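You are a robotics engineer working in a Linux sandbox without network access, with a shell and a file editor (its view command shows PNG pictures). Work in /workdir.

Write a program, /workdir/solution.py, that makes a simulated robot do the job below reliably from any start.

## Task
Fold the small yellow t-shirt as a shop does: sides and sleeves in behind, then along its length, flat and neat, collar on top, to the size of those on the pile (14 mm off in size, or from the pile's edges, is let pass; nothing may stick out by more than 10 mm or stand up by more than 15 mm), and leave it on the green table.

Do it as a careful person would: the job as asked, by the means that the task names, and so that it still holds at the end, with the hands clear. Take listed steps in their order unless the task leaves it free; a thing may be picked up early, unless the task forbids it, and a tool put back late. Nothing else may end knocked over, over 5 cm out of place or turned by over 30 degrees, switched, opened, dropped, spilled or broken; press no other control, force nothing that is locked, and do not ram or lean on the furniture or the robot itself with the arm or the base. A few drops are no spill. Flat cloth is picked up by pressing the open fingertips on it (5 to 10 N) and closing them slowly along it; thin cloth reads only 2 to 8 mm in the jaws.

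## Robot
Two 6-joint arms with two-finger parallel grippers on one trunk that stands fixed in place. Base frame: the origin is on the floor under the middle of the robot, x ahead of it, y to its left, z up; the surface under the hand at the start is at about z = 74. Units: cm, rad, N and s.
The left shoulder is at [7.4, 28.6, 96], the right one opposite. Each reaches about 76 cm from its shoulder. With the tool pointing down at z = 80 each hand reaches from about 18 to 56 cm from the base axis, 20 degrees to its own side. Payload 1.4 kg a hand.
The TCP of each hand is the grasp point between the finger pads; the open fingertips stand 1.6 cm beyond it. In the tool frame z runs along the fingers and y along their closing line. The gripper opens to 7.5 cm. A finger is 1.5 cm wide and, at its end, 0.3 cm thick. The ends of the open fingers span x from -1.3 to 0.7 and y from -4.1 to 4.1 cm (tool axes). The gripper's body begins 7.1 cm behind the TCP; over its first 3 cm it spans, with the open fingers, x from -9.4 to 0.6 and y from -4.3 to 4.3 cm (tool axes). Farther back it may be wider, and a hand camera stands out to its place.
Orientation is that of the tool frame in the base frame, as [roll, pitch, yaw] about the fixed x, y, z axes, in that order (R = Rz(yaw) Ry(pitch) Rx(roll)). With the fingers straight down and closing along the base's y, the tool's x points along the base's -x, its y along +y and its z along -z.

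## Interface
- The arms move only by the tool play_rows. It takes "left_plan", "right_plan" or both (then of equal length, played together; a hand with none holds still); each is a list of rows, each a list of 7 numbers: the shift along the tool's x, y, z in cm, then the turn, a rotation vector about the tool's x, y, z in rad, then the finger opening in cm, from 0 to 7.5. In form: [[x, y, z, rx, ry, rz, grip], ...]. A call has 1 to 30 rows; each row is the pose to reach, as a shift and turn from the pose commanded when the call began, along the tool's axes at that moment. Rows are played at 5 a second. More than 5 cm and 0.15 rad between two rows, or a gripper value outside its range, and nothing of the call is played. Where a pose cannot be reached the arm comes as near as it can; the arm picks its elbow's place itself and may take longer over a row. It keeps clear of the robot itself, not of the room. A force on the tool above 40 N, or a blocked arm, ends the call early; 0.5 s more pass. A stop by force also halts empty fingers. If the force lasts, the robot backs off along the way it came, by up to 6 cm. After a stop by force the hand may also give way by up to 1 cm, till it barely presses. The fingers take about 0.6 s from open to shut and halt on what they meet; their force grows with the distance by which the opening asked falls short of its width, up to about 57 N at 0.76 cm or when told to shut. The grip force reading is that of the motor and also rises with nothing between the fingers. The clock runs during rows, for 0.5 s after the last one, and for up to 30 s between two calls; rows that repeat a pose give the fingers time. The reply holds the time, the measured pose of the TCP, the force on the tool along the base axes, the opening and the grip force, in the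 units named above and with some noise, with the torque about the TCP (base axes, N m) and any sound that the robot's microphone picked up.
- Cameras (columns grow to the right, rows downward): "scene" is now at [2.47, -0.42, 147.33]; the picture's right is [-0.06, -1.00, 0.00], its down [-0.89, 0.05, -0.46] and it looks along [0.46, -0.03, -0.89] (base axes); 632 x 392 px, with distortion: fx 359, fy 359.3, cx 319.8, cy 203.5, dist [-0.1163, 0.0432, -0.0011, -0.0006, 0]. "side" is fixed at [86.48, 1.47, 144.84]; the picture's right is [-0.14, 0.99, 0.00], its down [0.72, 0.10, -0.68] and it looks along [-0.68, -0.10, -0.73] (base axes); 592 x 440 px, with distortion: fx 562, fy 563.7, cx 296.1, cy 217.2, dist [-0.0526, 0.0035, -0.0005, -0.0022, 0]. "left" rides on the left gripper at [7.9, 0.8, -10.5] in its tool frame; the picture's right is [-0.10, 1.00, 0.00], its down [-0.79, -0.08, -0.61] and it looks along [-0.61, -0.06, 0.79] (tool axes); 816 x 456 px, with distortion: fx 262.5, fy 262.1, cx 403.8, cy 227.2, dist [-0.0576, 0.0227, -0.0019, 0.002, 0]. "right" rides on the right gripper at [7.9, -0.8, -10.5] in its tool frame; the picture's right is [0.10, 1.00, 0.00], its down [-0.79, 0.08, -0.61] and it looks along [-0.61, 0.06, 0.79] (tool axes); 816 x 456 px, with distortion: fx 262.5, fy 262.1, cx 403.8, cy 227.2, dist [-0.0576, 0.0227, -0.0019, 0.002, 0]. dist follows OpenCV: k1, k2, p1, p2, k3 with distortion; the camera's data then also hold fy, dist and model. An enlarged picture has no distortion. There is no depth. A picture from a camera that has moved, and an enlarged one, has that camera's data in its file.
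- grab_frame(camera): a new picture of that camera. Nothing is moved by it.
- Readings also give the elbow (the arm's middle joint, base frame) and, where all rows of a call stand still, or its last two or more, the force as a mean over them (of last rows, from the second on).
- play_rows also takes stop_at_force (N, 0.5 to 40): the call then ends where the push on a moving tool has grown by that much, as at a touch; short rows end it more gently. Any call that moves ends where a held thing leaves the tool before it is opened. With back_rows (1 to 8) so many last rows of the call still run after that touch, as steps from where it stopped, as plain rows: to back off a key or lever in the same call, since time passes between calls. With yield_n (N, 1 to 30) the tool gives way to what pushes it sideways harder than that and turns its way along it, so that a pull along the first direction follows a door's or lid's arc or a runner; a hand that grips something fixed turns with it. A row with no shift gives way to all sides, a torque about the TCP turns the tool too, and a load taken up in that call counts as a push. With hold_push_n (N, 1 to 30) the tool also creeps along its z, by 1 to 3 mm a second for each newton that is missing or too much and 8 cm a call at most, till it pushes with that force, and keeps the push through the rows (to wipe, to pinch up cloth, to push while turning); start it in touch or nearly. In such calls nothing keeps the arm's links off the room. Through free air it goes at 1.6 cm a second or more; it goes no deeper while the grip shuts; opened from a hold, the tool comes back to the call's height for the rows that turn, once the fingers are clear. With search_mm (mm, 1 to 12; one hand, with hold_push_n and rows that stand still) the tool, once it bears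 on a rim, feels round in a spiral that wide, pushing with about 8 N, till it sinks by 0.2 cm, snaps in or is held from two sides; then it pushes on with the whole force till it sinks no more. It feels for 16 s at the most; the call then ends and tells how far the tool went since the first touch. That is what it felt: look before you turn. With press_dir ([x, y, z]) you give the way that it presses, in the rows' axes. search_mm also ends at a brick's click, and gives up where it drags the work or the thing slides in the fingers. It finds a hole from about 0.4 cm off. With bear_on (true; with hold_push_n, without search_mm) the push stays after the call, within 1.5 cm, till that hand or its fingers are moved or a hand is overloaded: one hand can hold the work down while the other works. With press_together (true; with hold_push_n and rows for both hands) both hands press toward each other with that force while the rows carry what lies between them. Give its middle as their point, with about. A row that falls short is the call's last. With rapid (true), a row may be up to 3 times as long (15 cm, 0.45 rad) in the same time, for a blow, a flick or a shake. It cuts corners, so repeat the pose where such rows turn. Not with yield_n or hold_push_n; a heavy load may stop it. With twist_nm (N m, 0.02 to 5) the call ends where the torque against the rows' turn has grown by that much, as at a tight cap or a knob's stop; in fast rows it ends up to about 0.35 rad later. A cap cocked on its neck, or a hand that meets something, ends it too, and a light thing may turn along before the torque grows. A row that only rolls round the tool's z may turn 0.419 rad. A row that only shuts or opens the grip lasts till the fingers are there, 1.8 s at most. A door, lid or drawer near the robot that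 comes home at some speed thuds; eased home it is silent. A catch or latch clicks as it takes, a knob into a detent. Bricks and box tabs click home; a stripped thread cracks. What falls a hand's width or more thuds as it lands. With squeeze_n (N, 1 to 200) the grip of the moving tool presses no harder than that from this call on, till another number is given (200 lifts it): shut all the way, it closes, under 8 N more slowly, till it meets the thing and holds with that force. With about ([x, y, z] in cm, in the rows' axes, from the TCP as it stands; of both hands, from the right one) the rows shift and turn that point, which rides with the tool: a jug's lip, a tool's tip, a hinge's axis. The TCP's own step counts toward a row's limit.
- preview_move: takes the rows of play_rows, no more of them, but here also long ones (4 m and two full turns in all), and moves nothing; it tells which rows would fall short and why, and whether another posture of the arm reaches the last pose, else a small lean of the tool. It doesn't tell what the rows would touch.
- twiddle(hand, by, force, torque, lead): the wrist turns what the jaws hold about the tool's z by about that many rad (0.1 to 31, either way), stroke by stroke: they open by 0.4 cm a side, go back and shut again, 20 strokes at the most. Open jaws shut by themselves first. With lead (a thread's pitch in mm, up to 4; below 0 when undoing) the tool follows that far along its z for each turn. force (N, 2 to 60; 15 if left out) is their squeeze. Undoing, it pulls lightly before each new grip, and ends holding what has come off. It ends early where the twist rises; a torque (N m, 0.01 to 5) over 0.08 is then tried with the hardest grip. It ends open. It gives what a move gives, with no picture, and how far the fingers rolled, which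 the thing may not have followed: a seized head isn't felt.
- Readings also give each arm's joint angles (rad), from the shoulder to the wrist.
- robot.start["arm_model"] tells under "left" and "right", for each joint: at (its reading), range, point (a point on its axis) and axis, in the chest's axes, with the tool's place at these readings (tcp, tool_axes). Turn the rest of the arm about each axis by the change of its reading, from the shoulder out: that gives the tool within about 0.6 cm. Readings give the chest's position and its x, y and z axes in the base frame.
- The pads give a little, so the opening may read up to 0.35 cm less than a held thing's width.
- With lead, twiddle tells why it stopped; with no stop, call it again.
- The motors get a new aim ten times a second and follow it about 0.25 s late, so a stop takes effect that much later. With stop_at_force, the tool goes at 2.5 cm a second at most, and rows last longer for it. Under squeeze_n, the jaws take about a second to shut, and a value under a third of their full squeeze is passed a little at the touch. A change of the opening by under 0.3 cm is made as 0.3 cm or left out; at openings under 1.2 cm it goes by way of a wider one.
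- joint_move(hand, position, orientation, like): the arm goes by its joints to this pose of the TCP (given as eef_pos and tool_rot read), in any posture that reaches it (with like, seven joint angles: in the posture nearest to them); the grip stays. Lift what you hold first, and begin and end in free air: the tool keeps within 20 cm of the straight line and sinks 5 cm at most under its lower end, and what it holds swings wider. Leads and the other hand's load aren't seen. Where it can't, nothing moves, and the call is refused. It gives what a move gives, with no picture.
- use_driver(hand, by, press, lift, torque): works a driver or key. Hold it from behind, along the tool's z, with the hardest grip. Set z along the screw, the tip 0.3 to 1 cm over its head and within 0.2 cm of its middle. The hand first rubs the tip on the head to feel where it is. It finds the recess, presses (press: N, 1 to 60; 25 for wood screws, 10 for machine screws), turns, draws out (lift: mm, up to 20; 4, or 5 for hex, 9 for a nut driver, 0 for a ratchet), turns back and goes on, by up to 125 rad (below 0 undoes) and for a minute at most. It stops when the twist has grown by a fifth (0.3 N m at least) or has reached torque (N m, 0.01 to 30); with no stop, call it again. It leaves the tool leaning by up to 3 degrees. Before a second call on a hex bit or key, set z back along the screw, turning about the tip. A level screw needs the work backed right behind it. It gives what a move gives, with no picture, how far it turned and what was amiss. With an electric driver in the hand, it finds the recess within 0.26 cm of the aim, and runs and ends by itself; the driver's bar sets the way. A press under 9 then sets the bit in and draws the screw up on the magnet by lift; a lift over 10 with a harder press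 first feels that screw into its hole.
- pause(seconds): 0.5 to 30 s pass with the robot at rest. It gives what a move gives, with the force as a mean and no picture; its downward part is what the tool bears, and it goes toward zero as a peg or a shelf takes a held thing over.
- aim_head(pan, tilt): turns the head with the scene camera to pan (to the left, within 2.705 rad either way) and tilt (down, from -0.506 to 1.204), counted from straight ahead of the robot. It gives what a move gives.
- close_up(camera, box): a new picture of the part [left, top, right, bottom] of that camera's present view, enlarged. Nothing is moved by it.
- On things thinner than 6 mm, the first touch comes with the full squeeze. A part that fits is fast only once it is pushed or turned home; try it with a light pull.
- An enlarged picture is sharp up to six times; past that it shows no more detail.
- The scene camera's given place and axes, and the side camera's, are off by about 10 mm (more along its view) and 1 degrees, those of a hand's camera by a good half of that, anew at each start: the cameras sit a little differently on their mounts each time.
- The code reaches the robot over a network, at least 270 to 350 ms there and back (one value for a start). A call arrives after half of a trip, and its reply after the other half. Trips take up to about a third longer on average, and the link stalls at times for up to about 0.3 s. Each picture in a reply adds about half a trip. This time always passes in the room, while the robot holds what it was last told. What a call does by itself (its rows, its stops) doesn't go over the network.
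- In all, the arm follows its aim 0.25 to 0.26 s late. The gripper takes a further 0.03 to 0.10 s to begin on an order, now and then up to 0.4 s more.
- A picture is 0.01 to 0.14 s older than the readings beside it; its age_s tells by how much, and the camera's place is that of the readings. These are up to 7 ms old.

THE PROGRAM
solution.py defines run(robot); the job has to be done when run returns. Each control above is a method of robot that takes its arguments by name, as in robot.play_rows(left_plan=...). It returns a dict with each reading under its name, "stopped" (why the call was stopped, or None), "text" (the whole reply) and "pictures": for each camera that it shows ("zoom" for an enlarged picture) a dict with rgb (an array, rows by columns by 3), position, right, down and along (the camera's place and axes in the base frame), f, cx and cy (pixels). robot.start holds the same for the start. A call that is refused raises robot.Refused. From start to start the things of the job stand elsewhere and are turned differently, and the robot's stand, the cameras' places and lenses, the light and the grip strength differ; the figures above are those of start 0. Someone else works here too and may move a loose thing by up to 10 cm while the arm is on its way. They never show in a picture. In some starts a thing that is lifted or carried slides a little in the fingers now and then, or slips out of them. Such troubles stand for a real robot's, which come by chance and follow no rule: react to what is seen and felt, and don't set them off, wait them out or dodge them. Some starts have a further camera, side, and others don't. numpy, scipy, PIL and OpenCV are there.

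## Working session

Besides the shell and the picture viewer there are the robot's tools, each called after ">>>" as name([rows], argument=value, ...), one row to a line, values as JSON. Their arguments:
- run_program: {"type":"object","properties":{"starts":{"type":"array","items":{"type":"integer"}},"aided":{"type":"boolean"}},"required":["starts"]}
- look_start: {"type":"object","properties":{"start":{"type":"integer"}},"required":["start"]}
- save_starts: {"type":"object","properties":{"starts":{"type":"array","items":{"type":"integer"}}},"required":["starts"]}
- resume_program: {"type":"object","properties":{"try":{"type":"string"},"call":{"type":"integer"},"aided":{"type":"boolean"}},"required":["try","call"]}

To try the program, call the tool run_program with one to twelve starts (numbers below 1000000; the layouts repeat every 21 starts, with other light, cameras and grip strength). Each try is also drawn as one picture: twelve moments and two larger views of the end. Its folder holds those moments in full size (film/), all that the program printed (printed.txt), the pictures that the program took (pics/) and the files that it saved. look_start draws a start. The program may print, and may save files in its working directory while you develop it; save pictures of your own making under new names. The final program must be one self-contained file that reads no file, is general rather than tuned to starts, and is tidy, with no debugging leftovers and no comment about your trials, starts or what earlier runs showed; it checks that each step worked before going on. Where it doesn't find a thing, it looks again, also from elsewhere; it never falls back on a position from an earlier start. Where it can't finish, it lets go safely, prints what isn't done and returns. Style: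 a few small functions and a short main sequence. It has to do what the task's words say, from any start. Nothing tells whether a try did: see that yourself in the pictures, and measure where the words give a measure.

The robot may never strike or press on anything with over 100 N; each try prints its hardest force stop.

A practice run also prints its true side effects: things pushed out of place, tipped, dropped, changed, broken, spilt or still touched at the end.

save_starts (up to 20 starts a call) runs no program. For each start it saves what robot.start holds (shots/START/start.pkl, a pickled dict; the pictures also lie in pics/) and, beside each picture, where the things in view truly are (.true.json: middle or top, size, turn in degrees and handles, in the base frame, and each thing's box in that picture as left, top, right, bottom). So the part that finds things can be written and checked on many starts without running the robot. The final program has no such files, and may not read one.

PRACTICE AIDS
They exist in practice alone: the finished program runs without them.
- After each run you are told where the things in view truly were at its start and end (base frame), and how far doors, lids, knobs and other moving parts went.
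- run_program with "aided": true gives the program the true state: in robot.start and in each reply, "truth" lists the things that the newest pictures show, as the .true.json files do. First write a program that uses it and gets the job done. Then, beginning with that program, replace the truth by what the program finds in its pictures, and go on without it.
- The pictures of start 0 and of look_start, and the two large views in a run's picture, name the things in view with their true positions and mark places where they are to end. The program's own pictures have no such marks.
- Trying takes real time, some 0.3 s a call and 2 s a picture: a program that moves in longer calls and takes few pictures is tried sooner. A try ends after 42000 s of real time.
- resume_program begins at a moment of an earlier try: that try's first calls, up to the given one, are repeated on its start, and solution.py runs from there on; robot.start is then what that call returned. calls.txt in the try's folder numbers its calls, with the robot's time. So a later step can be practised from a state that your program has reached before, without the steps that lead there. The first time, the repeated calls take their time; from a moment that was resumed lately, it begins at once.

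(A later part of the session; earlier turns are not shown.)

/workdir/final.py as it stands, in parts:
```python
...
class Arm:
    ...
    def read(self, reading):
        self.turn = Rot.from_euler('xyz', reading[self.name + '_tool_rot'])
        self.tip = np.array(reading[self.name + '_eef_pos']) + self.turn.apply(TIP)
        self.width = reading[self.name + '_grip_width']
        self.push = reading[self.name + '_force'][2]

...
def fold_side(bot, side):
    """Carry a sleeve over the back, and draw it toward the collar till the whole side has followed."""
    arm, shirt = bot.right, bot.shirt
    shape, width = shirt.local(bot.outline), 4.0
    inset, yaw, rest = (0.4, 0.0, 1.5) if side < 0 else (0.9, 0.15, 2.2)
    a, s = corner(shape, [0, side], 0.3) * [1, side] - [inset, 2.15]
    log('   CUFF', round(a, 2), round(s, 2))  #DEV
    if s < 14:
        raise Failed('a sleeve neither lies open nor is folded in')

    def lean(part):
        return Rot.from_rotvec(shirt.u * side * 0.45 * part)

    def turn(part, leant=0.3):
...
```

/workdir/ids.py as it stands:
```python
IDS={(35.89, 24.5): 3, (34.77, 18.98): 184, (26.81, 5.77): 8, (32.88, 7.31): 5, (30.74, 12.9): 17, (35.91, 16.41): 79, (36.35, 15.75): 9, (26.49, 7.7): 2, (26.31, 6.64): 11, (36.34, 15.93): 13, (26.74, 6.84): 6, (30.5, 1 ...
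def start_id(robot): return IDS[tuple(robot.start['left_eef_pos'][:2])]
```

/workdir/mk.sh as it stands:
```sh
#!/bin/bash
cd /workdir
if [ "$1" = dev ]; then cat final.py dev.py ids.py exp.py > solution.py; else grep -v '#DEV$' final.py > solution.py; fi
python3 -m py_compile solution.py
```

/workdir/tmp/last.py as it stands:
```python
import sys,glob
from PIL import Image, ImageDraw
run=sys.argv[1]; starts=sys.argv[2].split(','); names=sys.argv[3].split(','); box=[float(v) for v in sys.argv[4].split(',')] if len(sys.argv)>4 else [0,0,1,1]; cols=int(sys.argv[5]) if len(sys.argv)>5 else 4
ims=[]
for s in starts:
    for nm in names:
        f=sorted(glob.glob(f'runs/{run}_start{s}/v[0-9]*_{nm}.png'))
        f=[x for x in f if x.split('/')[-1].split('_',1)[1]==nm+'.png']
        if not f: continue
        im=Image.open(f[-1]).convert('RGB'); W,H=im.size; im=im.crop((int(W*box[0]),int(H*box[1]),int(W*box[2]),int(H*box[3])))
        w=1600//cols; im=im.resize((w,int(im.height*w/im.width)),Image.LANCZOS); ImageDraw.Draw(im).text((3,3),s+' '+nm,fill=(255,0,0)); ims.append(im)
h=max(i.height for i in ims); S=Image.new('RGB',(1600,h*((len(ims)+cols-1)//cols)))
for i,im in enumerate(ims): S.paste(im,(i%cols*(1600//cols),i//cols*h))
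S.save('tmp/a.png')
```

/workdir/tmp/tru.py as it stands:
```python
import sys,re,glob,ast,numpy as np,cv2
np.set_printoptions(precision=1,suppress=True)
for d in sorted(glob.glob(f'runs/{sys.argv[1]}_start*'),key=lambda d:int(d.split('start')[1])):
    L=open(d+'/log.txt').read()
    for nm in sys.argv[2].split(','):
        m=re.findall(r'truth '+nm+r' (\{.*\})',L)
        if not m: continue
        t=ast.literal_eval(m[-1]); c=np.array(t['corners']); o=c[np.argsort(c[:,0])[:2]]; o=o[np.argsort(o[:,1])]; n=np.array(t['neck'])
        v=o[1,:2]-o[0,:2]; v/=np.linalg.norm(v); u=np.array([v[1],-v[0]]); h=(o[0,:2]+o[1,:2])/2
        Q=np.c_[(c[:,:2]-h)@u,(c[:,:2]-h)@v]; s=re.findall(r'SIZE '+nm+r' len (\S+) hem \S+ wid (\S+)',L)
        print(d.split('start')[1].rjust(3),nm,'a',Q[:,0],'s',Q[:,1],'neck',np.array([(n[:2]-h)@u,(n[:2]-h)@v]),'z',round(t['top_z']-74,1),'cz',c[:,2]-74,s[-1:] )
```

```bash
cd /workdir; python3 - <<'E'
s=open('final.py').read()
s=s.replace("(0.4, 0.0, 1.5) if side < 0 else (0.9, 0.15, 2.2)","(0.4, 0.0, 1.5) if side < 0 else (0.7, 0.15, 2.2)")
s=s.replace("- [inset, 2.15]","- [inset, 2.05]")
open('final.py','w').write(s)
E
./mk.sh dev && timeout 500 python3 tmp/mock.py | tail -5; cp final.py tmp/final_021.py
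```

```text
Folded to 16.8 x 15.8 cm.
187.0
```

>>> run_program(starts=[16,18,14,10,3,13,6,7,19,15,11,1], aided=true)

```text
start 16: the program ran to its end; ended at 216 s after 138 calls; force stops 0; side effects: none; picture: runs/021_start16/film.png
truly, at the start (base frame, cm): green table top [64.0, -20.0, 74.0], turned -90.0 degrees; small yellow t-shirt middle [50.0, -11.8, 74.2], its own corners (two of the hem, then the upper outer ends) [[31.6, -25.1, 74.2], [31.9, 1.9, 74.5], [59.0, 9.0, 74.3], [58.5, -32.8, 74.3]], the middle of its top edge [66.0, -12.0, 74.2], 100% lying open
truly, at the end (base frame, cm): green table top [64.0, -20.0, 74.0], turned -90.0 degrees; small yellow t-shirt middle [45.2, 1.4, 75.2], its own corners (two of the hem, then the upper outer ends) [[34.8, -2.2, 74.8], [36.2, 5.8, 75.1], [44.2, -0.1, 74.5], [44.8, 1.4, 75.8]], the middle of its top edge [37.9, 1.9, 74.6], 30% lying open; folded teal t-shirt middle [49.3, -50.8, 77.0], turned -101.0 degrees; folded white t-shirt middle [49.9, -52.6, 75.0], turned -104.0 degrees
Folded to 17.5 x 16.7 cm.

start 18: the program ran to its end; ended at 255 s after 170 calls; force stops 0; side effects: none; picture: runs/021_start18/film.png
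truly, at the start (base frame, cm): green table top [64.0, -15.0, 74.0], turned -90.0 degrees; small yellow t-shirt middle [53.3, -7.4, 74.2], its own corners (two of the hem, then the upper outer ends) [[34.7, -20.3, 74.2], [35.5, 6.6, 74.5], [62.7, 13.2, 74.3], [61.4, -28.6, 74.3]], the middle of its top edge [69.3, -7.9, 74.2], 100% lying open
truly, at the end (base frame, cm): green table top [64.0, -15.0, 74.0], turned -90.0 degrees; small yellow t-shirt middle [48.1, -0.1, 75.4], its own corners (two of the hem, then the upper outer ends) [[38.9, -2.8, 75.6], [38.7, 2.2, 75.5], [49.5, 0.4, 74.5], [49.7, -2.3, 74.5]], the middle of its top edge [41.7, 0.4, 74.9], 30% lying open; folded teal t-shirt middle [43.8, -46.0, 77.0], turned -85.0 degrees; folded white t-shirt middle [44.9, -46.5, 75.0], turned -87.0 degrees
Looking again: the shirt is not where it was seen.
Looking again: the shirt is not where it was seen.
Not done: the shirt is folded, but to 17.1 x 17.9 cm, not to the size of the pile.

start 14: the program ran to its end; ended at 207 s after 138 calls; force stops 0; side effects: none; picture: runs/021_start14/film.png
truly, at the start (base frame, cm): green table top [64.0, -15.0, 74.0], turned -90.0 degrees; small yellow t-shirt middle [57.0, -6.2, 74.2], its own corners (two of the hem, then the upper outer ends) [[37.3, -17.5, 74.2], [40.5, 9.3, 74.5], [68.1, 13.5, 74.3], [63.2, -28.0, 74.3]], the middle of its top edge [72.9, -8.1, 74.2], 100% lying open; folded teal t-shirt middle [45.5, -41.8, 77.0], turned -121.0 degrees; folded white t-shirt middle [45.7, -42.8, 75.0], turned -124.0 degrees
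truly, at the end (base frame, cm): green table top [64.0, -15.0, 74.0], turned -90.0 degrees; small yellow t-shirt middle [48.5, -1.0, 75.2], its own corners (two of the hem, then the upper outer ends) [[38.9, -6.3, 75.6], [39.2, 4.2, 74.6], [49.9, 1.4, 74.5], [48.1, 0.8, 75.8]], the middle of its top edge [41.3, -0.9, 74.7], 31% lying open; folded teal t-shirt middle [45.5, -41.8, 77.0], turned -121.0 degrees; folded white t-shirt middle [45.7, -42.8, 75.0], turned -124.0 degrees
Not done: the shirt is folded, but to 17.4 x 17.8 cm, not to the size of the pile.

start 10: the program ran to its end; ended at 214 s after 137 calls; force stops 0; side effects: none; picture: runs/021_start10/film.png
truly, at the start (base frame, cm): green table top [69.0, -25.0, 74.0], turned -90.0 degrees; small yellow t-shirt middle [60.0, -14.9, 74.2], its own corners (two of the hem, then the upper outer ends) [[41.0, -27.3, 74.2], [42.6, -0.4, 74.5], [70.0, 5.4, 74.3], [67.4, -36.3, 74.3]], the middle of its top edge [76.0, -15.9, 74.2], 100% lying open; folded teal t-shirt middle [51.1, -51.1, 77.0], turned -101.0 degrees; folded white t-shirt middle [51.8, -52.8, 75.0], turned -104.0 degrees
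truly, at the end (base frame, cm): green table top [69.0, -25.0, 74.0], turned -90.0 degrees; small yellow t-shirt middle [45.4, 0.4, 75.2], its own corners (two of the hem, then the upper outer ends) [[36.1, -3.5, 75.7], [36.6, 2.9, 75.6], [48.5, 1.2, 74.9], [43.5, 3.3, 76.1]], the middle of its top edge [37.8, 1.5, 74.7], 29% lying open; folded teal t-shirt middle [51.1, -51.1, 77.0], turned -101.0 degrees; folded white t-shirt middle [51.8, -52.8, 75.0], turned -104.0 degrees
Folded to 16.9 x 16.5 cm.

start 3: the program ran to its end; ended at 220 s after 138 calls; force stops 0; side effects: none; picture: runs/021_start3/film.png
truly, at the start (base frame, cm): green table top [64.0, -20.0, 74.0], turned -90.0 degrees; small yellow t-shirt middle [52.7, -7.8, 74.2], its own corners (two of the hem, then the upper outer ends) [[33.0, -19.0, 74.2], [36.2, 7.7, 74.5], [63.9, 11.9, 74.3], [58.9, -29.7, 74.3]], the middle of its top edge [68.6, -9.8, 74.2], 100% lying open
truly, at the end (base frame, cm): green table top [64.0, -20.0, 74.0], turned -90.0 degrees; small yellow t-shirt middle [42.6, -2.0, 75.3], its own corners (two of the hem, then the upper outer ends) [[33.1, -7.3, 74.7], [33.2, 1.2, 74.8], [43.2, -1.7, 74.4], [41.4, -0.9, 75.7]], the middle of its top edge [35.0, -1.7, 74.8], 30% lying open; folded teal t-shirt middle [50.2, -47.1, 77.0], turned -120.0 degrees; folded white t-shirt middle [50.5, -48.2, 75.0], turned -123.0 degrees
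Folded to 17.3 x 17.1 cm.

start 13: the program ran to its end; ended at 220 s after 134 calls; force stops 0; side effects: none; picture: runs/021_start13/film.png
truly, at the start (base frame, cm): green table top [64.0, -20.0, 74.0], turned -90.0 degrees; small yellow t-shirt middle [54.9, -9.4, 74.2], its own corners (two of the hem, then the upper outer ends) [[35.6, -21.4, 74.2], [37.8, 5.4, 74.5], [65.2, 10.7, 74.3], [62.0, -31.0, 74.3]], the middle of its top edge [70.9, -10.7, 74.2], 100% lying open
truly, at the end (base frame, cm): green table top [64.0, -20.0, 74.0], turned -90.0 degrees; small yellow t-shirt middle [44.1, -0.7, 75.2], its own corners (two of the hem, then the upper outer ends) [[34.3, -6.0, 75.4], [35.1, 5.2, 74.8], [46.4, -0.1, 75.2], [42.8, 2.4, 76.0]], the middle of its top edge [36.6, 0.6, 74.6], 32% lying open; folded teal t-shirt middle [55.6, -51.1, 77.0], turned -79.0 degrees
Folded to 17.0 x 17.7 cm.

start 6: the program ran to its end; ended at 217 s after 142 calls; force stops 0; side effects: none; picture: runs/021_start6/film.png
truly, at the start (base frame, cm): green table top [69.0, -30.0, 74.0], turned -90.0 degrees; small yellow t-shirt middle [57.9, -21.1, 74.2], its own corners (two of the hem, then the upper outer ends) [[43.3, -38.4, 74.2], [37.2, -12.2, 74.5], [61.7, 1.2, 74.3], [71.3, -39.5, 74.3]], the middle of its top edge [73.6, -17.4, 74.2], 100% lying open; folded teal t-shirt middle [48.0, -54.6, 77.0], turned -101.0 degrees; folded white t-shirt middle [48.6, -56.3, 75.0], turned -104.0 degrees
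truly, at the end (base frame, cm): green table top [69.0, -30.0, 74.0], turned -90.0 degrees; small yellow t-shirt middle [46.8, -0.7, 75.3], its own corners (two of the hem, then the upper outer ends) [[37.2, -5.4, 75.2], [37.8, 4.6, 74.6], [47.0, -0.9, 74.5], [47.8, -1.6, 75.2]], the middle of its top edge [39.4, -1.4, 74.6], 29% lying open; folded teal t-shirt middle [48.0, -54.6, 77.0], turned -101.0 degrees; folded white t-shirt middle [48.6, -56.3, 75.0], turned -104.0 degrees
Folded to 17.2 x 16.8 cm.

start 7: the program ran to its end; ended at 301 s after 182 calls; force stops 0; side effects: none; picture: runs/021_start7/film.png
truly, at the start (base frame, cm): green table top [64.0, -20.0, 74.0], turned -90.0 degrees; small yellow t-shirt middle [51.5, -11.9, 74.2], its own corners (two of the hem, then the upper outer ends) [[33.7, -25.9, 74.2], [32.8, 1.0, 74.5], [59.6, 9.3, 74.3], [60.9, -32.5, 74.3]], the middle of its top edge [67.5, -11.4, 74.2], 100% lying open
truly, at the end (base frame, cm): green table top [64.0, -20.0, 74.0], turned -90.0 degrees; small yellow t-shirt middle [39.0, -5.7, 75.4], its own corners (two of the hem, then the upper outer ends) [[29.7, -7.4, 74.7], [32.7, 0.2, 74.7], [41.5, -6.6, 74.5], [42.3, -5.9, 75.0]], the middle of its top edge [34.0, -0.5, 76.0], 28% lying open; folded teal t-shirt middle [46.0, -50.9, 77.0], turned -116.0 degrees; folded white t-shirt middle [46.3, -52.2, 75.0], turned -118.0 degrees
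Looking again: the cloth slipped from the fingers.
Folded to 18.1 x 17.1 cm.

start 19: the program ran to its end; ended at 343 s after 197 calls; force stops 0; side effects: none; picture: runs/021_start19/film.png
truly, at the start (base frame, cm): green table top [59.0, -20.0, 74.0], turned -90.0 degrees; small yellow t-shirt middle [46.1, -10.9, 74.2], its own corners (two of the hem, then the upper outer ends) [[27.8, -24.3, 74.2], [27.9, 2.6, 74.5], [54.9, 10.0, 74.3], [54.8, -31.8, 74.3]], the middle of its top edge [62.1, -11.0, 74.2], 100% lying open; folded teal t-shirt middle [45.8, -46.3, 77.0], turned -70.0 degrees; folded white t-shirt middle [46.9, -46.2, 75.0], turned -73.0 degrees
truly, at the end (base frame, cm): green table top [59.0, -20.0, 74.0], turned -90.0 degrees; small yellow t-shirt middle [46.3, 0.4, 75.0], its own corners (two of the hem, then the upper outer ends) [[29.6, -6.8, 74.7], [29.0, 4.8, 74.7], [53.4, 0.0, 76.6], [53.6, 2.2, 74.8]], the middle of its top edge [60.6, -0.2, 74.2], 52% lying open; folded teal t-shirt middle [45.8, -46.3, 77.0], turned -70.0 degrees; folded white t-shirt middle [46.9, -46.2, 75.0], turned -73.0 degrees
Looking again: the cloth slipped from the fingers.
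Looking again: the fingers caught no cloth.
Looking again: the shirt is not where it was seen.
Looking again: the shirt is not where it was seen.
Looking again: the shirt is not where it was seen.
Looking again: the shirt is not where it was seen.
Looking again: the shirt is not where it was seen.
Looking again: the shirt is not where it was seen.
Looking again: the shirt is not where it was seen.
Not done: the folds did not succeed.

start 15: the program ran to its end; ended at 269 s after 170 calls; force stops 0; side effects: none; picture: runs/021_start15/film.png
truly, at the start (base frame, cm): green table top [59.0, -20.0, 74.0], turned -90.0 degrees; small yellow t-shirt middle [45.2, -10.2, 74.2], its own corners (two of the hem, then the upper outer ends) [[28.9, -25.9, 74.2], [25.4, 0.8, 74.5], [51.1, 11.7, 74.3], [56.6, -29.7, 74.3]], the middle of its top edge [61.1, -8.1, 74.2], 100% lying open; folded teal t-shirt middle [38.4, -41.5, 77.0], turned -92.0 degrees; folded white t-shirt middle [39.2, -42.6, 75.0], turned -94.0 degrees
truly, at the end (base frame, cm): green table top [59.0, -20.0, 74.0], turned -90.0 degrees; small yellow t-shirt middle [46.4, -5.1, 75.2], its own corners (two of the hem, then the upper outer ends) [[36.7, -9.7, 75.5], [38.2, 1.9, 74.7], [48.4, -5.0, 74.4], [48.2, -7.8, 74.5]], the middle of its top edge [38.2, -3.5, 74.8], 31% lying open; folded teal t-shirt middle [38.4, -41.5, 77.0], turned -92.0 degrees; folded white t-shirt middle [39.2, -42.6, 75.0], turned -94.0 degrees
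Looking again: the cloth slipped from the fingers.
Not done: the shirt is folded, but to 16.4 x 18.6 cm, not to the size of the pile.

start 11: the program ran to its end; ended at 59 s after 39 calls; force stops 0; side effects: none; picture: runs/021_start11/film.png
truly, at the start (base frame, cm): green table top [69.0, -30.0, 74.0], turned -90.0 degrees; small yellow t-shirt middle [55.9, -21.4, 74.2], its own corners (two of the hem, then the upper outer ends) [[40.6, -38.1, 74.2], [35.5, -11.7, 74.5], [60.6, 0.8, 74.3], [68.5, -40.3, 74.3]], the middle of its top edge [71.7, -18.4, 74.2], 100% lying open; folded teal t-shirt middle [47.9, -51.8, 77.0], turned -85.0 degrees; folded white t-shirt middle [49.1, -52.3, 75.0], turned -87.0 degrees
truly, at the end (base frame, cm): green table top [69.0, -30.0, 74.0], turned -90.0 degrees; small yellow t-shirt middle [55.1, -17.6, 74.3], its own corners (two of the hem, then the upper outer ends) [[36.6, -31.0, 74.2], [37.5, -4.1, 74.4], [64.3, 2.6, 74.2], [61.2, -26.3, 75.6]], the middle of its top edge [71.1, -18.5, 74.2], 100% lying open; folded teal t-shirt middle [47.9, -51.8, 77.0], turned -85.0 degrees; folded white t-shirt middle [49.1, -52.3, 75.0], turned -87.0 degrees
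Looking again: the cloth slipped from the fingers.
Not done: a sleeve neither lies open nor is folded in.

start 1: the program ran to its end; ended at 116 s after 80 calls; force stops 0; side effects: none; picture: runs/021_start1/film.png
truly, at the start (base frame, cm): green table top [59.0, -30.0, 74.0], turned -90.0 degrees; small yellow t-shirt middle [46.5, -22.3, 74.2], its own corners (two of the hem, then the upper outer ends) [[30.6, -38.5, 74.2], [26.4, -11.9, 74.5], [51.8, -0.3, 74.3], [58.4, -41.6, 74.3]], the middle of its top edge [62.3, -19.8, 74.2], 100% lying open
truly, at the end (base frame, cm): green table top [59.0, -30.0, 74.0], turned -90.0 degrees; small yellow t-shirt middle [44.7, -23.2, 74.5], its own corners (two of the hem, then the upper outer ends) [[30.0, -35.7, 74.7], [24.3, -17.6, 74.4], [49.4, -16.5, 75.8], [53.2, -18.7, 76.2]], the middle of its top edge [60.5, -20.2, 74.2], 72% lying open; folded teal t-shirt middle [48.2, -60.0, 77.0], turned -94.0 degrees; folded white t-shirt middle [49.0, -61.3, 75.0], turned -96.0 degrees
Looking again: the cloth slipped from the fingers.
Not done: a sleeve neither lies open nor is folded in.
```

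```bash
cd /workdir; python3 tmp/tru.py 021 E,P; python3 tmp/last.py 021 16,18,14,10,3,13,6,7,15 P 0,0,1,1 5
```

```text
  3 E a [16.7  0.   0.  16. ] s [ 8.2  7.7 -7.7 -7.2] neck [2.1 0.5] z 4.4 cz [1.9 1.1 1.1 1.8] [('17.2', '17.0')]
  3 P a [16.9 -0.  -0.  16.5] s [ 8.2  7.7 -7.7 -6.9] neck [2.  0.5] z 3.8 cz [2.  1.1 1.1 2.5] [('17.3', '17.0')]
  6 E a [16.3  0.  -0.  16.6] s [ 8.   8.2 -8.2 -7.2] neck [ 2.1 -0.1] z 4.1 cz [2.6 0.2 0.8 1.7] [('17.3', '16.7')]
  6 P a [16.4  0.   0.  16.8] s [ 7.8  8.2 -8.2 -7.3] neck [ 2.1 -0.1] z 3.4 cz [2.3 0.2 0.8 1.6] [('17.2', '16.8')]
  7 E a [-0.  -0.  13.9 14.5] s [ 7.6 -7.6 -6.8  7.6] neck [1.8 3.6] z 6.3 cz [0.2 0.9 0.5 2.4] [('15.7', '17.6')]
  7 P a [ 0.   0.  13.9 15.3] s [ 7.7 -7.7 -6.9  7.4] neck [1.4 3.5] z 4.1 cz [0.2 0.8 0.2 1.4] [('18.1', '17.1')]
 10 E a [16.8  0.   0.  16.5] s [ 7.7  7.9 -7.9 -7.7] neck [1.9 1. ] z 3.6 cz [2.  0.3 1.2 0.8] [('17.3', '16.8')]
 10 P a [ 0.   0.  16.6 16. ] s [ 8.  -8.  -7.6  7.9] neck [1.5 0.9] z 3.1 cz [0.3 1.1 0.8 0.3] [('16.9', '16.5')]
 13 E a [16.3  0.   0.  16.1] s [ 8.5  8.5 -8.5 -7.8] neck [1.9 1.8] z 4.2 cz [2.1 0.4 1.1 1.6] [('17.1', '17.7')]
 13 P a [16.3  0.   0.  16.4] s [ 8.3  8.5 -8.5 -7.8] neck [1.8 1.6] z 3.2 cz [2.3 0.4 1.1 1.2] [('17.0', '17.7')]
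 14 E a [16.8 -0.   0.  16. ] s [ 8.   8.1 -8.1 -7.3] neck [2.9 1.2] z 3.9 cz [2.3 0.5 0.9 0.2] [('17.8', '17.8')]
 14 P a [17.   0.   0.  16.4] s [ 8.   8.1 -8.1 -7.2] neck [2.5 1.1] z 3.1 cz [1.9 0.4 0.9 1.9] [('17.4', '17.8')]
 15 E a [-0.  -0.  15.8 16.5] s [ 8.8 -8.8 -8.   8.4] neck [1.6 1.3] z 4.3 cz [1.2 0.7 0.6 1.7] [('16.6', '18.3')]
 15 P a [-0.   0.  16.  16.5] s [ 8.8 -8.8 -7.9  8.6] neck [0.6 0.9] z 3.9 cz [1.1 0.6 0.4 1.1] [('16.4', '18.6')]
 16 E a [-0.  -0.  16.9 16.1] s [ 7.9 -7.9 -6.7  8.8] neck [2.5 0. ] z 4.0 cz [1.1 0.7 2.2 2. ] [('17.6', '16.6')]
 16 P a [ 0.  -0.  17.3 16.5] s [ 8.  -8.  -6.8  8.5] neck [ 2.5 -0.3] z 3.2 cz [1.1 0.3 1.7 2.1] [('17.6', '16.6')]
 18 E a [16.5  0.  -0.  15.8] s [ 8.2  7.5 -7.5 -7.7] neck [3.5 0.9] z 4.8 cz [0.2 1.3 0.3 1.5] [('17.1', '17.7')]
 18 P a [16.5 -0.   0.  16.2] s [ 8.1  7.6 -7.6 -7.8] neck [3.3 0.8] z 3.7 cz [0.1 1.2 0.3 1.1] [('17.1', '17.9')]
```

View /workdir/tmp/a.png

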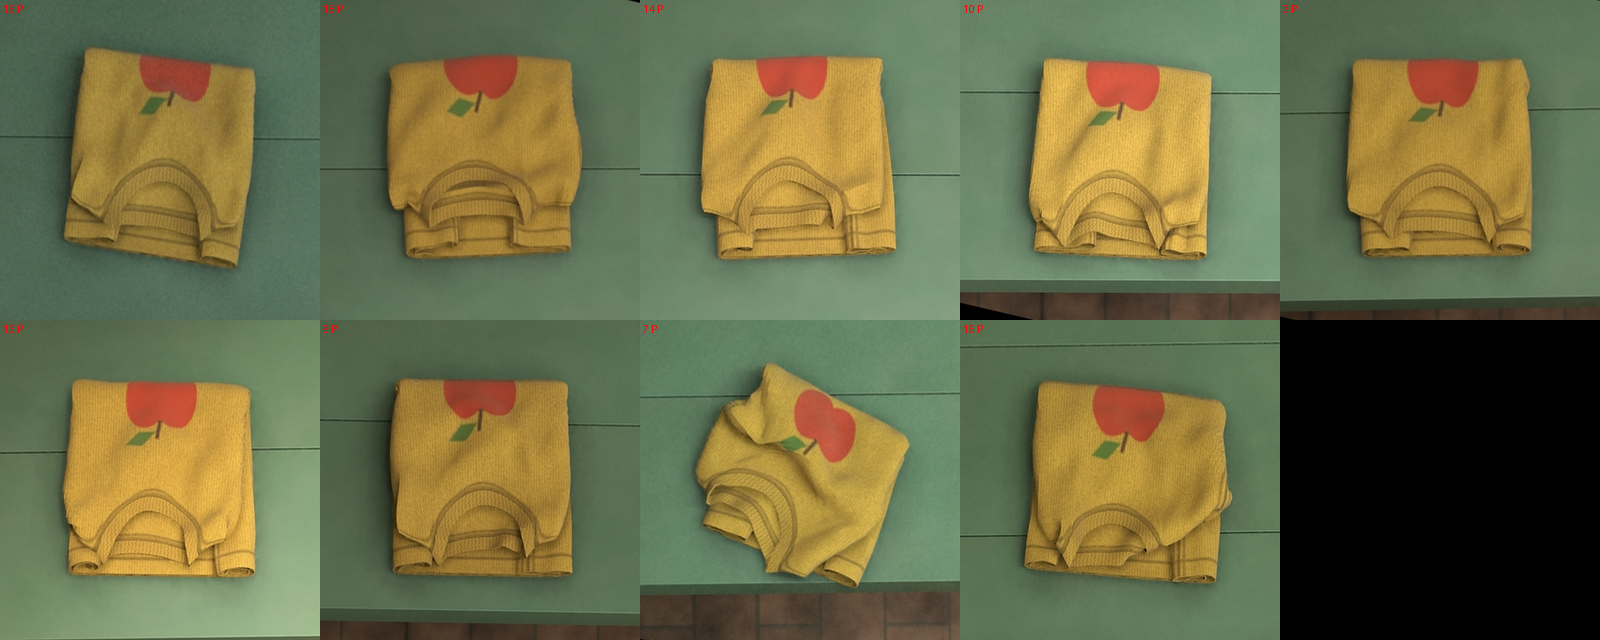

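```bash
cd /workdir; python3 tmp/tru.py 020 P; for s in 16 18 14 10 3 13 6; do echo "== $s"; grep -E "^FOLD|CUFF|PICK|HELD |prof|UPSET|LAND|CORNERS|HEM" runs/021_start$s/log.txt | cut -c1-170 | awk '/prof/{p=$0;next} {if(p&&($0~/^FOLD|CUFF|CORNERS/)){print p}; p=""; print}' ; done
```

```text
  0 P a [ 0.   0.  17.5 16.8] s [ 8.  -8.  -7.5  7.4] neck [ 2.4 -1.6] z 3.2 cz [0.3 1.1 1.4 0.8] [('17.5', '17.3')]
  2 P a [16.8 -0.  -0.  16.2] s [ 7.1  7.4 -7.4 -7.1] neck [ 2.  -0.3] z 3.4 cz [1.3 0.5 1.2 2. ] [('17.0', '15.9')]
  3 P a [-0.  -0.  17.1 16.1] s [ 8.3 -8.3 -7.1  7.7] neck [ 1.5 -1.5] z 3.3 cz [0.6 0.5 1.7 1.3] [('17.1', '17.5')]
  4 P a [16.   0.  -0.  16.6] s [ 7.4  7.2 -7.2 -7.1] neck [ 0.9 -0.1] z 3.2 cz [0.1 1.  1.2 1. ] [('16.4', '16.2')]
  8 P a [ 0.   0.  17.6 16.9] s [ 7.3 -7.3 -7.3  6.6] neck [ 2.7 -1.3] z 3.1 cz [0.2 1.2 1.1 2. ] [('17.4', '16.8')]
  9 P a [ 0.  -0.  17.3 17.3] s [ 7.5 -7.5 -7.   7. ] neck [ 2.7 -0.4] z 2.8 cz [0.8 1.  0.9 1.8] [('17.5', '17.0')]
 12 P a [15.7  0.   0.  16.9] s [ 7.1  7.4 -7.4 -7.2] neck [ 2.  -0.7] z 3.2 cz [0.2 0.2 1.2 1.6] [('17.0', '16.2')]
 14 P a [17.  -0.   0.  17.3] s [ 7.8  7.9 -7.9 -7.6] neck [ 2.9 -1.4] z 3.1 cz [1.3 0.6 1.1 1.2] [('17.4', '17.1')]
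 17 P a [-0.   0.  17.2 17.8] s [ 7.4 -7.4 -7.1  7.1] neck [3.  0.2] z 3.3 cz [0.4 1.2 1.3 0.8] [('17.5', '15.7')]
 19 P a [-0.  -0.  16.9 16.8] s [ 7.6 -7.6 -7.4  6.9] neck [ 2.3 -0.4] z 2.9 cz [1.  1.2 0.5 0.9] [('17.2', '15.9')]
== 16
   CUFF 26.01 19.45
FOLD -1 [0.2 0.5]
   PICK 25.87 19.43
   HELD 0.3 2.71 z 4.8 line 10.01
   HELD 1.53 2.21 z 4.4 line 8.33
   HELD 1.97 2.04 z 4.5 line 7.43
   prof [7.6 7.7 7.8 7.8 7.7 7.8 7.8 7.6]
   CUFF 25.5 19.48
FOLD 1 [0.2  0.45]
   PICK 25.77 19.8
   HELD 0.32 2.49 z 5.3 line 9.94
   HELD 1.63 2.13 z 5.2 line 8.56
   HELD 2.06 1.97 z 5.2 line 7.56
   prof [7.5 7.5 7.4 7.3 7.4 7.5 7.6 7.6]
   CORNERS [34.36  7.13] [34.66 -6.5 ] PICK [-1.68 -1.17] [-2.4   1.01]
   HEM [35.74  0.74 -0.06] short -0.7 [-2.12  0.73] [-1.68  1.64]
   LAND 3.5 None [3.74 0.14] [3.68 0.01] [7.27 7.39]
   LAND 1.3 [17.43 18.49] [ 1.78 -0.11] [1.83 0.32] [4.89 5.03]
   LAND 0 [16.91 17.45] [ 0.19 -0.28] [0.31 0.01] [2.84 2.81]
== 18
   CUFF 25.99 19.3
FOLD -1 [0.1 0.5]
   PICK 25.46 19.26
   HELD 0.16 2.62 z 4.6 line 10.44
   HELD 1.62 2.1 z 4.2 line 10.17
   HELD 2.71 1.68 z 4.1 line 9.27
   HELD 3.53 1.4 z 4.3 line 8.28
   HELD 3.92 1.24 z 4.3 line 7.5
   prof [7.2 7.4 7.5 7.7 7.9 8.  8.4 8.7]
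   CUFF 25.32 19.44
FOLD 1 [0.15 0.3 ]
UPSET the shirt is not where it was seen
   prof [7.2 7.4 7.5 7.7 8.  8.  8.4 8.7]
   CUFF 25.32 19.44
FOLD 1 [0.15 0.3 ]
UPSET the shirt is not where it was seen
   prof [7.2 7.4 7.5 7.7 7.9 8.  8.4 8.7]
   CUFF 25.32 19.43
FOLD 1 [0.15 0.3 ]
   PICK 25.24 19.46
   HELD -0.3 2.7 z 4.8 line 11.39
   HELD 0.97 2.13 z 4.9 line 11.37
   HELD 2.26 1.67 z 5.3 line 10.16
   HELD 3.69 1.27 z 5.3 line 9.55
   HELD 4.63 0.91 z 5.5 line 8.36
   HELD 4.89 0.86 z 5.2 line 7.47
   prof [7.  7.4 7.6 7.7 7.7 7.6 7.6 7.4]
   CORNERS [34.1   6.52] [33.52 -7.29] PICK [-1.83 -1.1 ] [-1.5   1.47]
   HEM [34.72 -2.97  0.08] short 0.3 [-0.64  0.01] [-0.74  0.3 ]
   LAND 3.5 None [ 3.63 -0.08] [ 3.6 -0.1] [7.37 7.19]
   LAND 1.3 [16.61 18.  ] [ 1.39 -0.11] [ 1.54 -0.  ] [4.6  4.64]
   LAND 0 [16.62 16.9 ] [ 0.2  -0.25] [ 0.13 -0.07] [3.29 2.81]
== 14
   CUFF 26.18 19.25
FOLD -1 [0.15 0.5 ]
   PICK 26.34 19.25
   HELD 0.16 2.53 z 4.5 line 7.36
   prof [7.7 7.7 7.7 7.7 7.6 7.6 7.8 8. ]
   CUFF 25.38 19.41
FOLD 1 [0.3 0.3]
   PICK 25.22 19.39
   HELD 0.45 2.54 z 5.4 line 9.85
   HELD 1.64 2.06 z 5.1 line 8.18
   HELD 2.12 1.93 z 5.2 line 7.67
   prof [7.4 7.6 7.8 7.8 7.7 7.6 7.5 7.2]
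   CORNERS [33.92  6.45] [33.29 -7.22] PICK [-3.18 -0.37] [-1.9   1.21]
   HEM [36.78 -1.8   0.05] short -1.8 [-2.63 -0.19] [-2.75  0.43]
   LAND 3.5 [18.32 18.1 ] [3.46 0.01] [ 3.65 -0.13] [7.31 7.37]
   LAND 1.3 [18.24 17.52] [ 1.54 -0.21] [1.53 0.17] [4.78 4.81]
   LAND 0 [17.8  16.72] [ 0.19 -0.17] [ 0.26 -0.2 ] [2.97 3.02]
== 10
   CUFF 26.03 19.16
FOLD -1 [0.45 0.5 ]
   PICK 25.99 19.04
   HELD 0.17 2.57 z 4.5 line 9.45
   HELD 1.14 2.26 z 4.8 line 7.73
   prof [7.8 7.9 8.1 8.1 8.  7.9 8.  8.1]
   CUFF 25.42 19.46
FOLD 1 [0.45 0.5 ]
   PICK 26.08 19.59
   HELD 0.31 2.87 z 5.2 line 9.8
   HELD 1.38 2.51 z 5.0 line 8.56
   HELD 1.63 2.31 z 5.0 line 7.89
   prof [0.  0.  7.5 7.5 7.5 7.6 7.6 7.6]
   CORNERS [34.57  7.06] [34.28 -6.76] PICK [-2.18 -0.81] [-1.45  1.58]
   HEM [39.13 -0.32  0.01] short -0.5 [-1.56 -0.37] [-1.62  0.44]
   LAND 3.5 None [ 3.56 -0.03] [3.62 0.05] [7.34 7.31]
   LAND 1.3 [17.68 16.76] [ 1.37 -0.03] [1.65 0.26] [4.59 5.08]
   LAND 0 [17.   16.59] [ 0.34 -0.27] [ 0.11 -0.08] [3.16 2.75]
== 3
   CUFF 25.95 19.23
FOLD -1 [0.25 0.5 ]
   PICK 25.86 18.99
   HELD 0.22 2.62 z 4.6 line 9.75
   HELD 1.32 2.07 z 4.5 line 8.05
   HELD 1.7 1.88 z 4.4 line 7.48
   prof [7.7 7.8 7.8 7.8 7.8 7.7 7.7 7.5]
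   CUFF 25.41 19.44
FOLD 1 [0.35 0.45]
   PICK 25.4 19.35
   HELD 0.09 2.69 z 5.4 line 9.73
   HELD 1.31 2.3 z 5.2 line 8.56
   HELD 1.79 2.17 z 5.1 line 7.53
   prof [7.8 7.7 7.6 7.5 7.4 7.5 7.7 7.7]
   CORNERS [34.35  7.04] [34.54 -6.74] PICK [-2.48 -1.18] [-1.86  1.09]
   HEM [34.72 -2.45  0.06] short 0.3 [-1.07  0.23] [-1.04  0.54]
   LAND 3.5 [17.82 17.9 ] [3.35 0.02] [3.59 0.19] [7.33 7.23]
   LAND 1.3 [17.52 17.56] [ 1.79 -0.27] [1.48 0.06] [5.15 4.77]
   LAND 0 [16.85 16.84] [ 0.21 -0.1 ] [0.22 0.06] [2.64 2.9 ]
== 13
   CUFF 25.83 19.38
FOLD -1 [0.25 0.5 ]
   PICK 25.71 19.4
   HELD 0.27 2.62 z 4.6 line 9.89
   HELD 1.54 2.14 z 4.5 line 7.91
   prof [8.2 8.3 8.2 8.  7.9 7.7 7.7 7.6]
   CUFF 25.42 19.42
FOLD 1 [0.25 0.5 ]
   PICK 25.39 19.48
   HELD 0.36 2.71 z 5.4 line 9.47
   HELD 1.29 2.36 z 5.3 line 7.85
   prof [7.6 7.7 7.7 7.7 7.5 7.5 7.6 7.7]
   CORNERS [34.24  7.01] [34.64 -6.54] PICK [-1.96 -1.17] [-2.03  1.13]
   HEM [35.4   0.25 -0.02] short -0.4 [-1.81 -0.12] [-1.28  0.28]
   LAND 3.5 None [ 3.5  -0.07] [ 3.46 -0.04] [7.44 7.35]
   LAND 1.3 [17.51 17.3 ] [ 1.74 -0.02] [1.67 0.32] [5.05 5.1 ]
   LAND 0 [16.91 16.96] [ 0.05 -0.06] [0.02 0.13] [2.59 2.57]
== 6
   CUFF 25.87 19.21
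FOLD -1 [0.35 0.5 ]
   PICK 25.96 19.06
   HELD 0.37 2.53 z 4.8 line 9.7
   HELD 1.69 2.12 z 4.2 line 7.69
   prof [8.  8.1 8.1 8.  7.8 7.7 7.7 7.4]
   CUFF 25.41 19.46
FOLD 1 [0.3 0.5]
   PICK 25.39 19.36
   HELD 0.09 2.78 z 5.3 line 9.92
   HELD 1.44 2.43 z 5.2 line 8.38
   HELD 1.86 2.3 z 5.2 line 7.5
   prof [7.7 7.7 7.6 7.6 7.5 7.5 7.5 7.6]
   CORNERS [34.56  6.91] [34.68 -6.38] PICK [-2.33 -1.07] [-1.84  1.28]
   HEM [35.7  -1.29  0.01] short -0.7 [-2.06  0.78] [-1.57  1.21]
   LAND 3.5 None [3.65 0.36] [3.73 0.19] [7.22 7.38]
   LAND 1.3 [17.27 17.73] [ 1.47 -0.07] [1.6  0.11] [4.65 4.6 ]
   LAND 0 [17.03 16.82] [ 0.32 -0.28] [0.19 0.14] [3.22 3.02]
```

```bash
cd /workdir; python3 tmp/last.py 021 16,18,14,10,3,13,6 H1,S0 0.05,0.15,0.95,0.85 5
```

```text
(no output)
```

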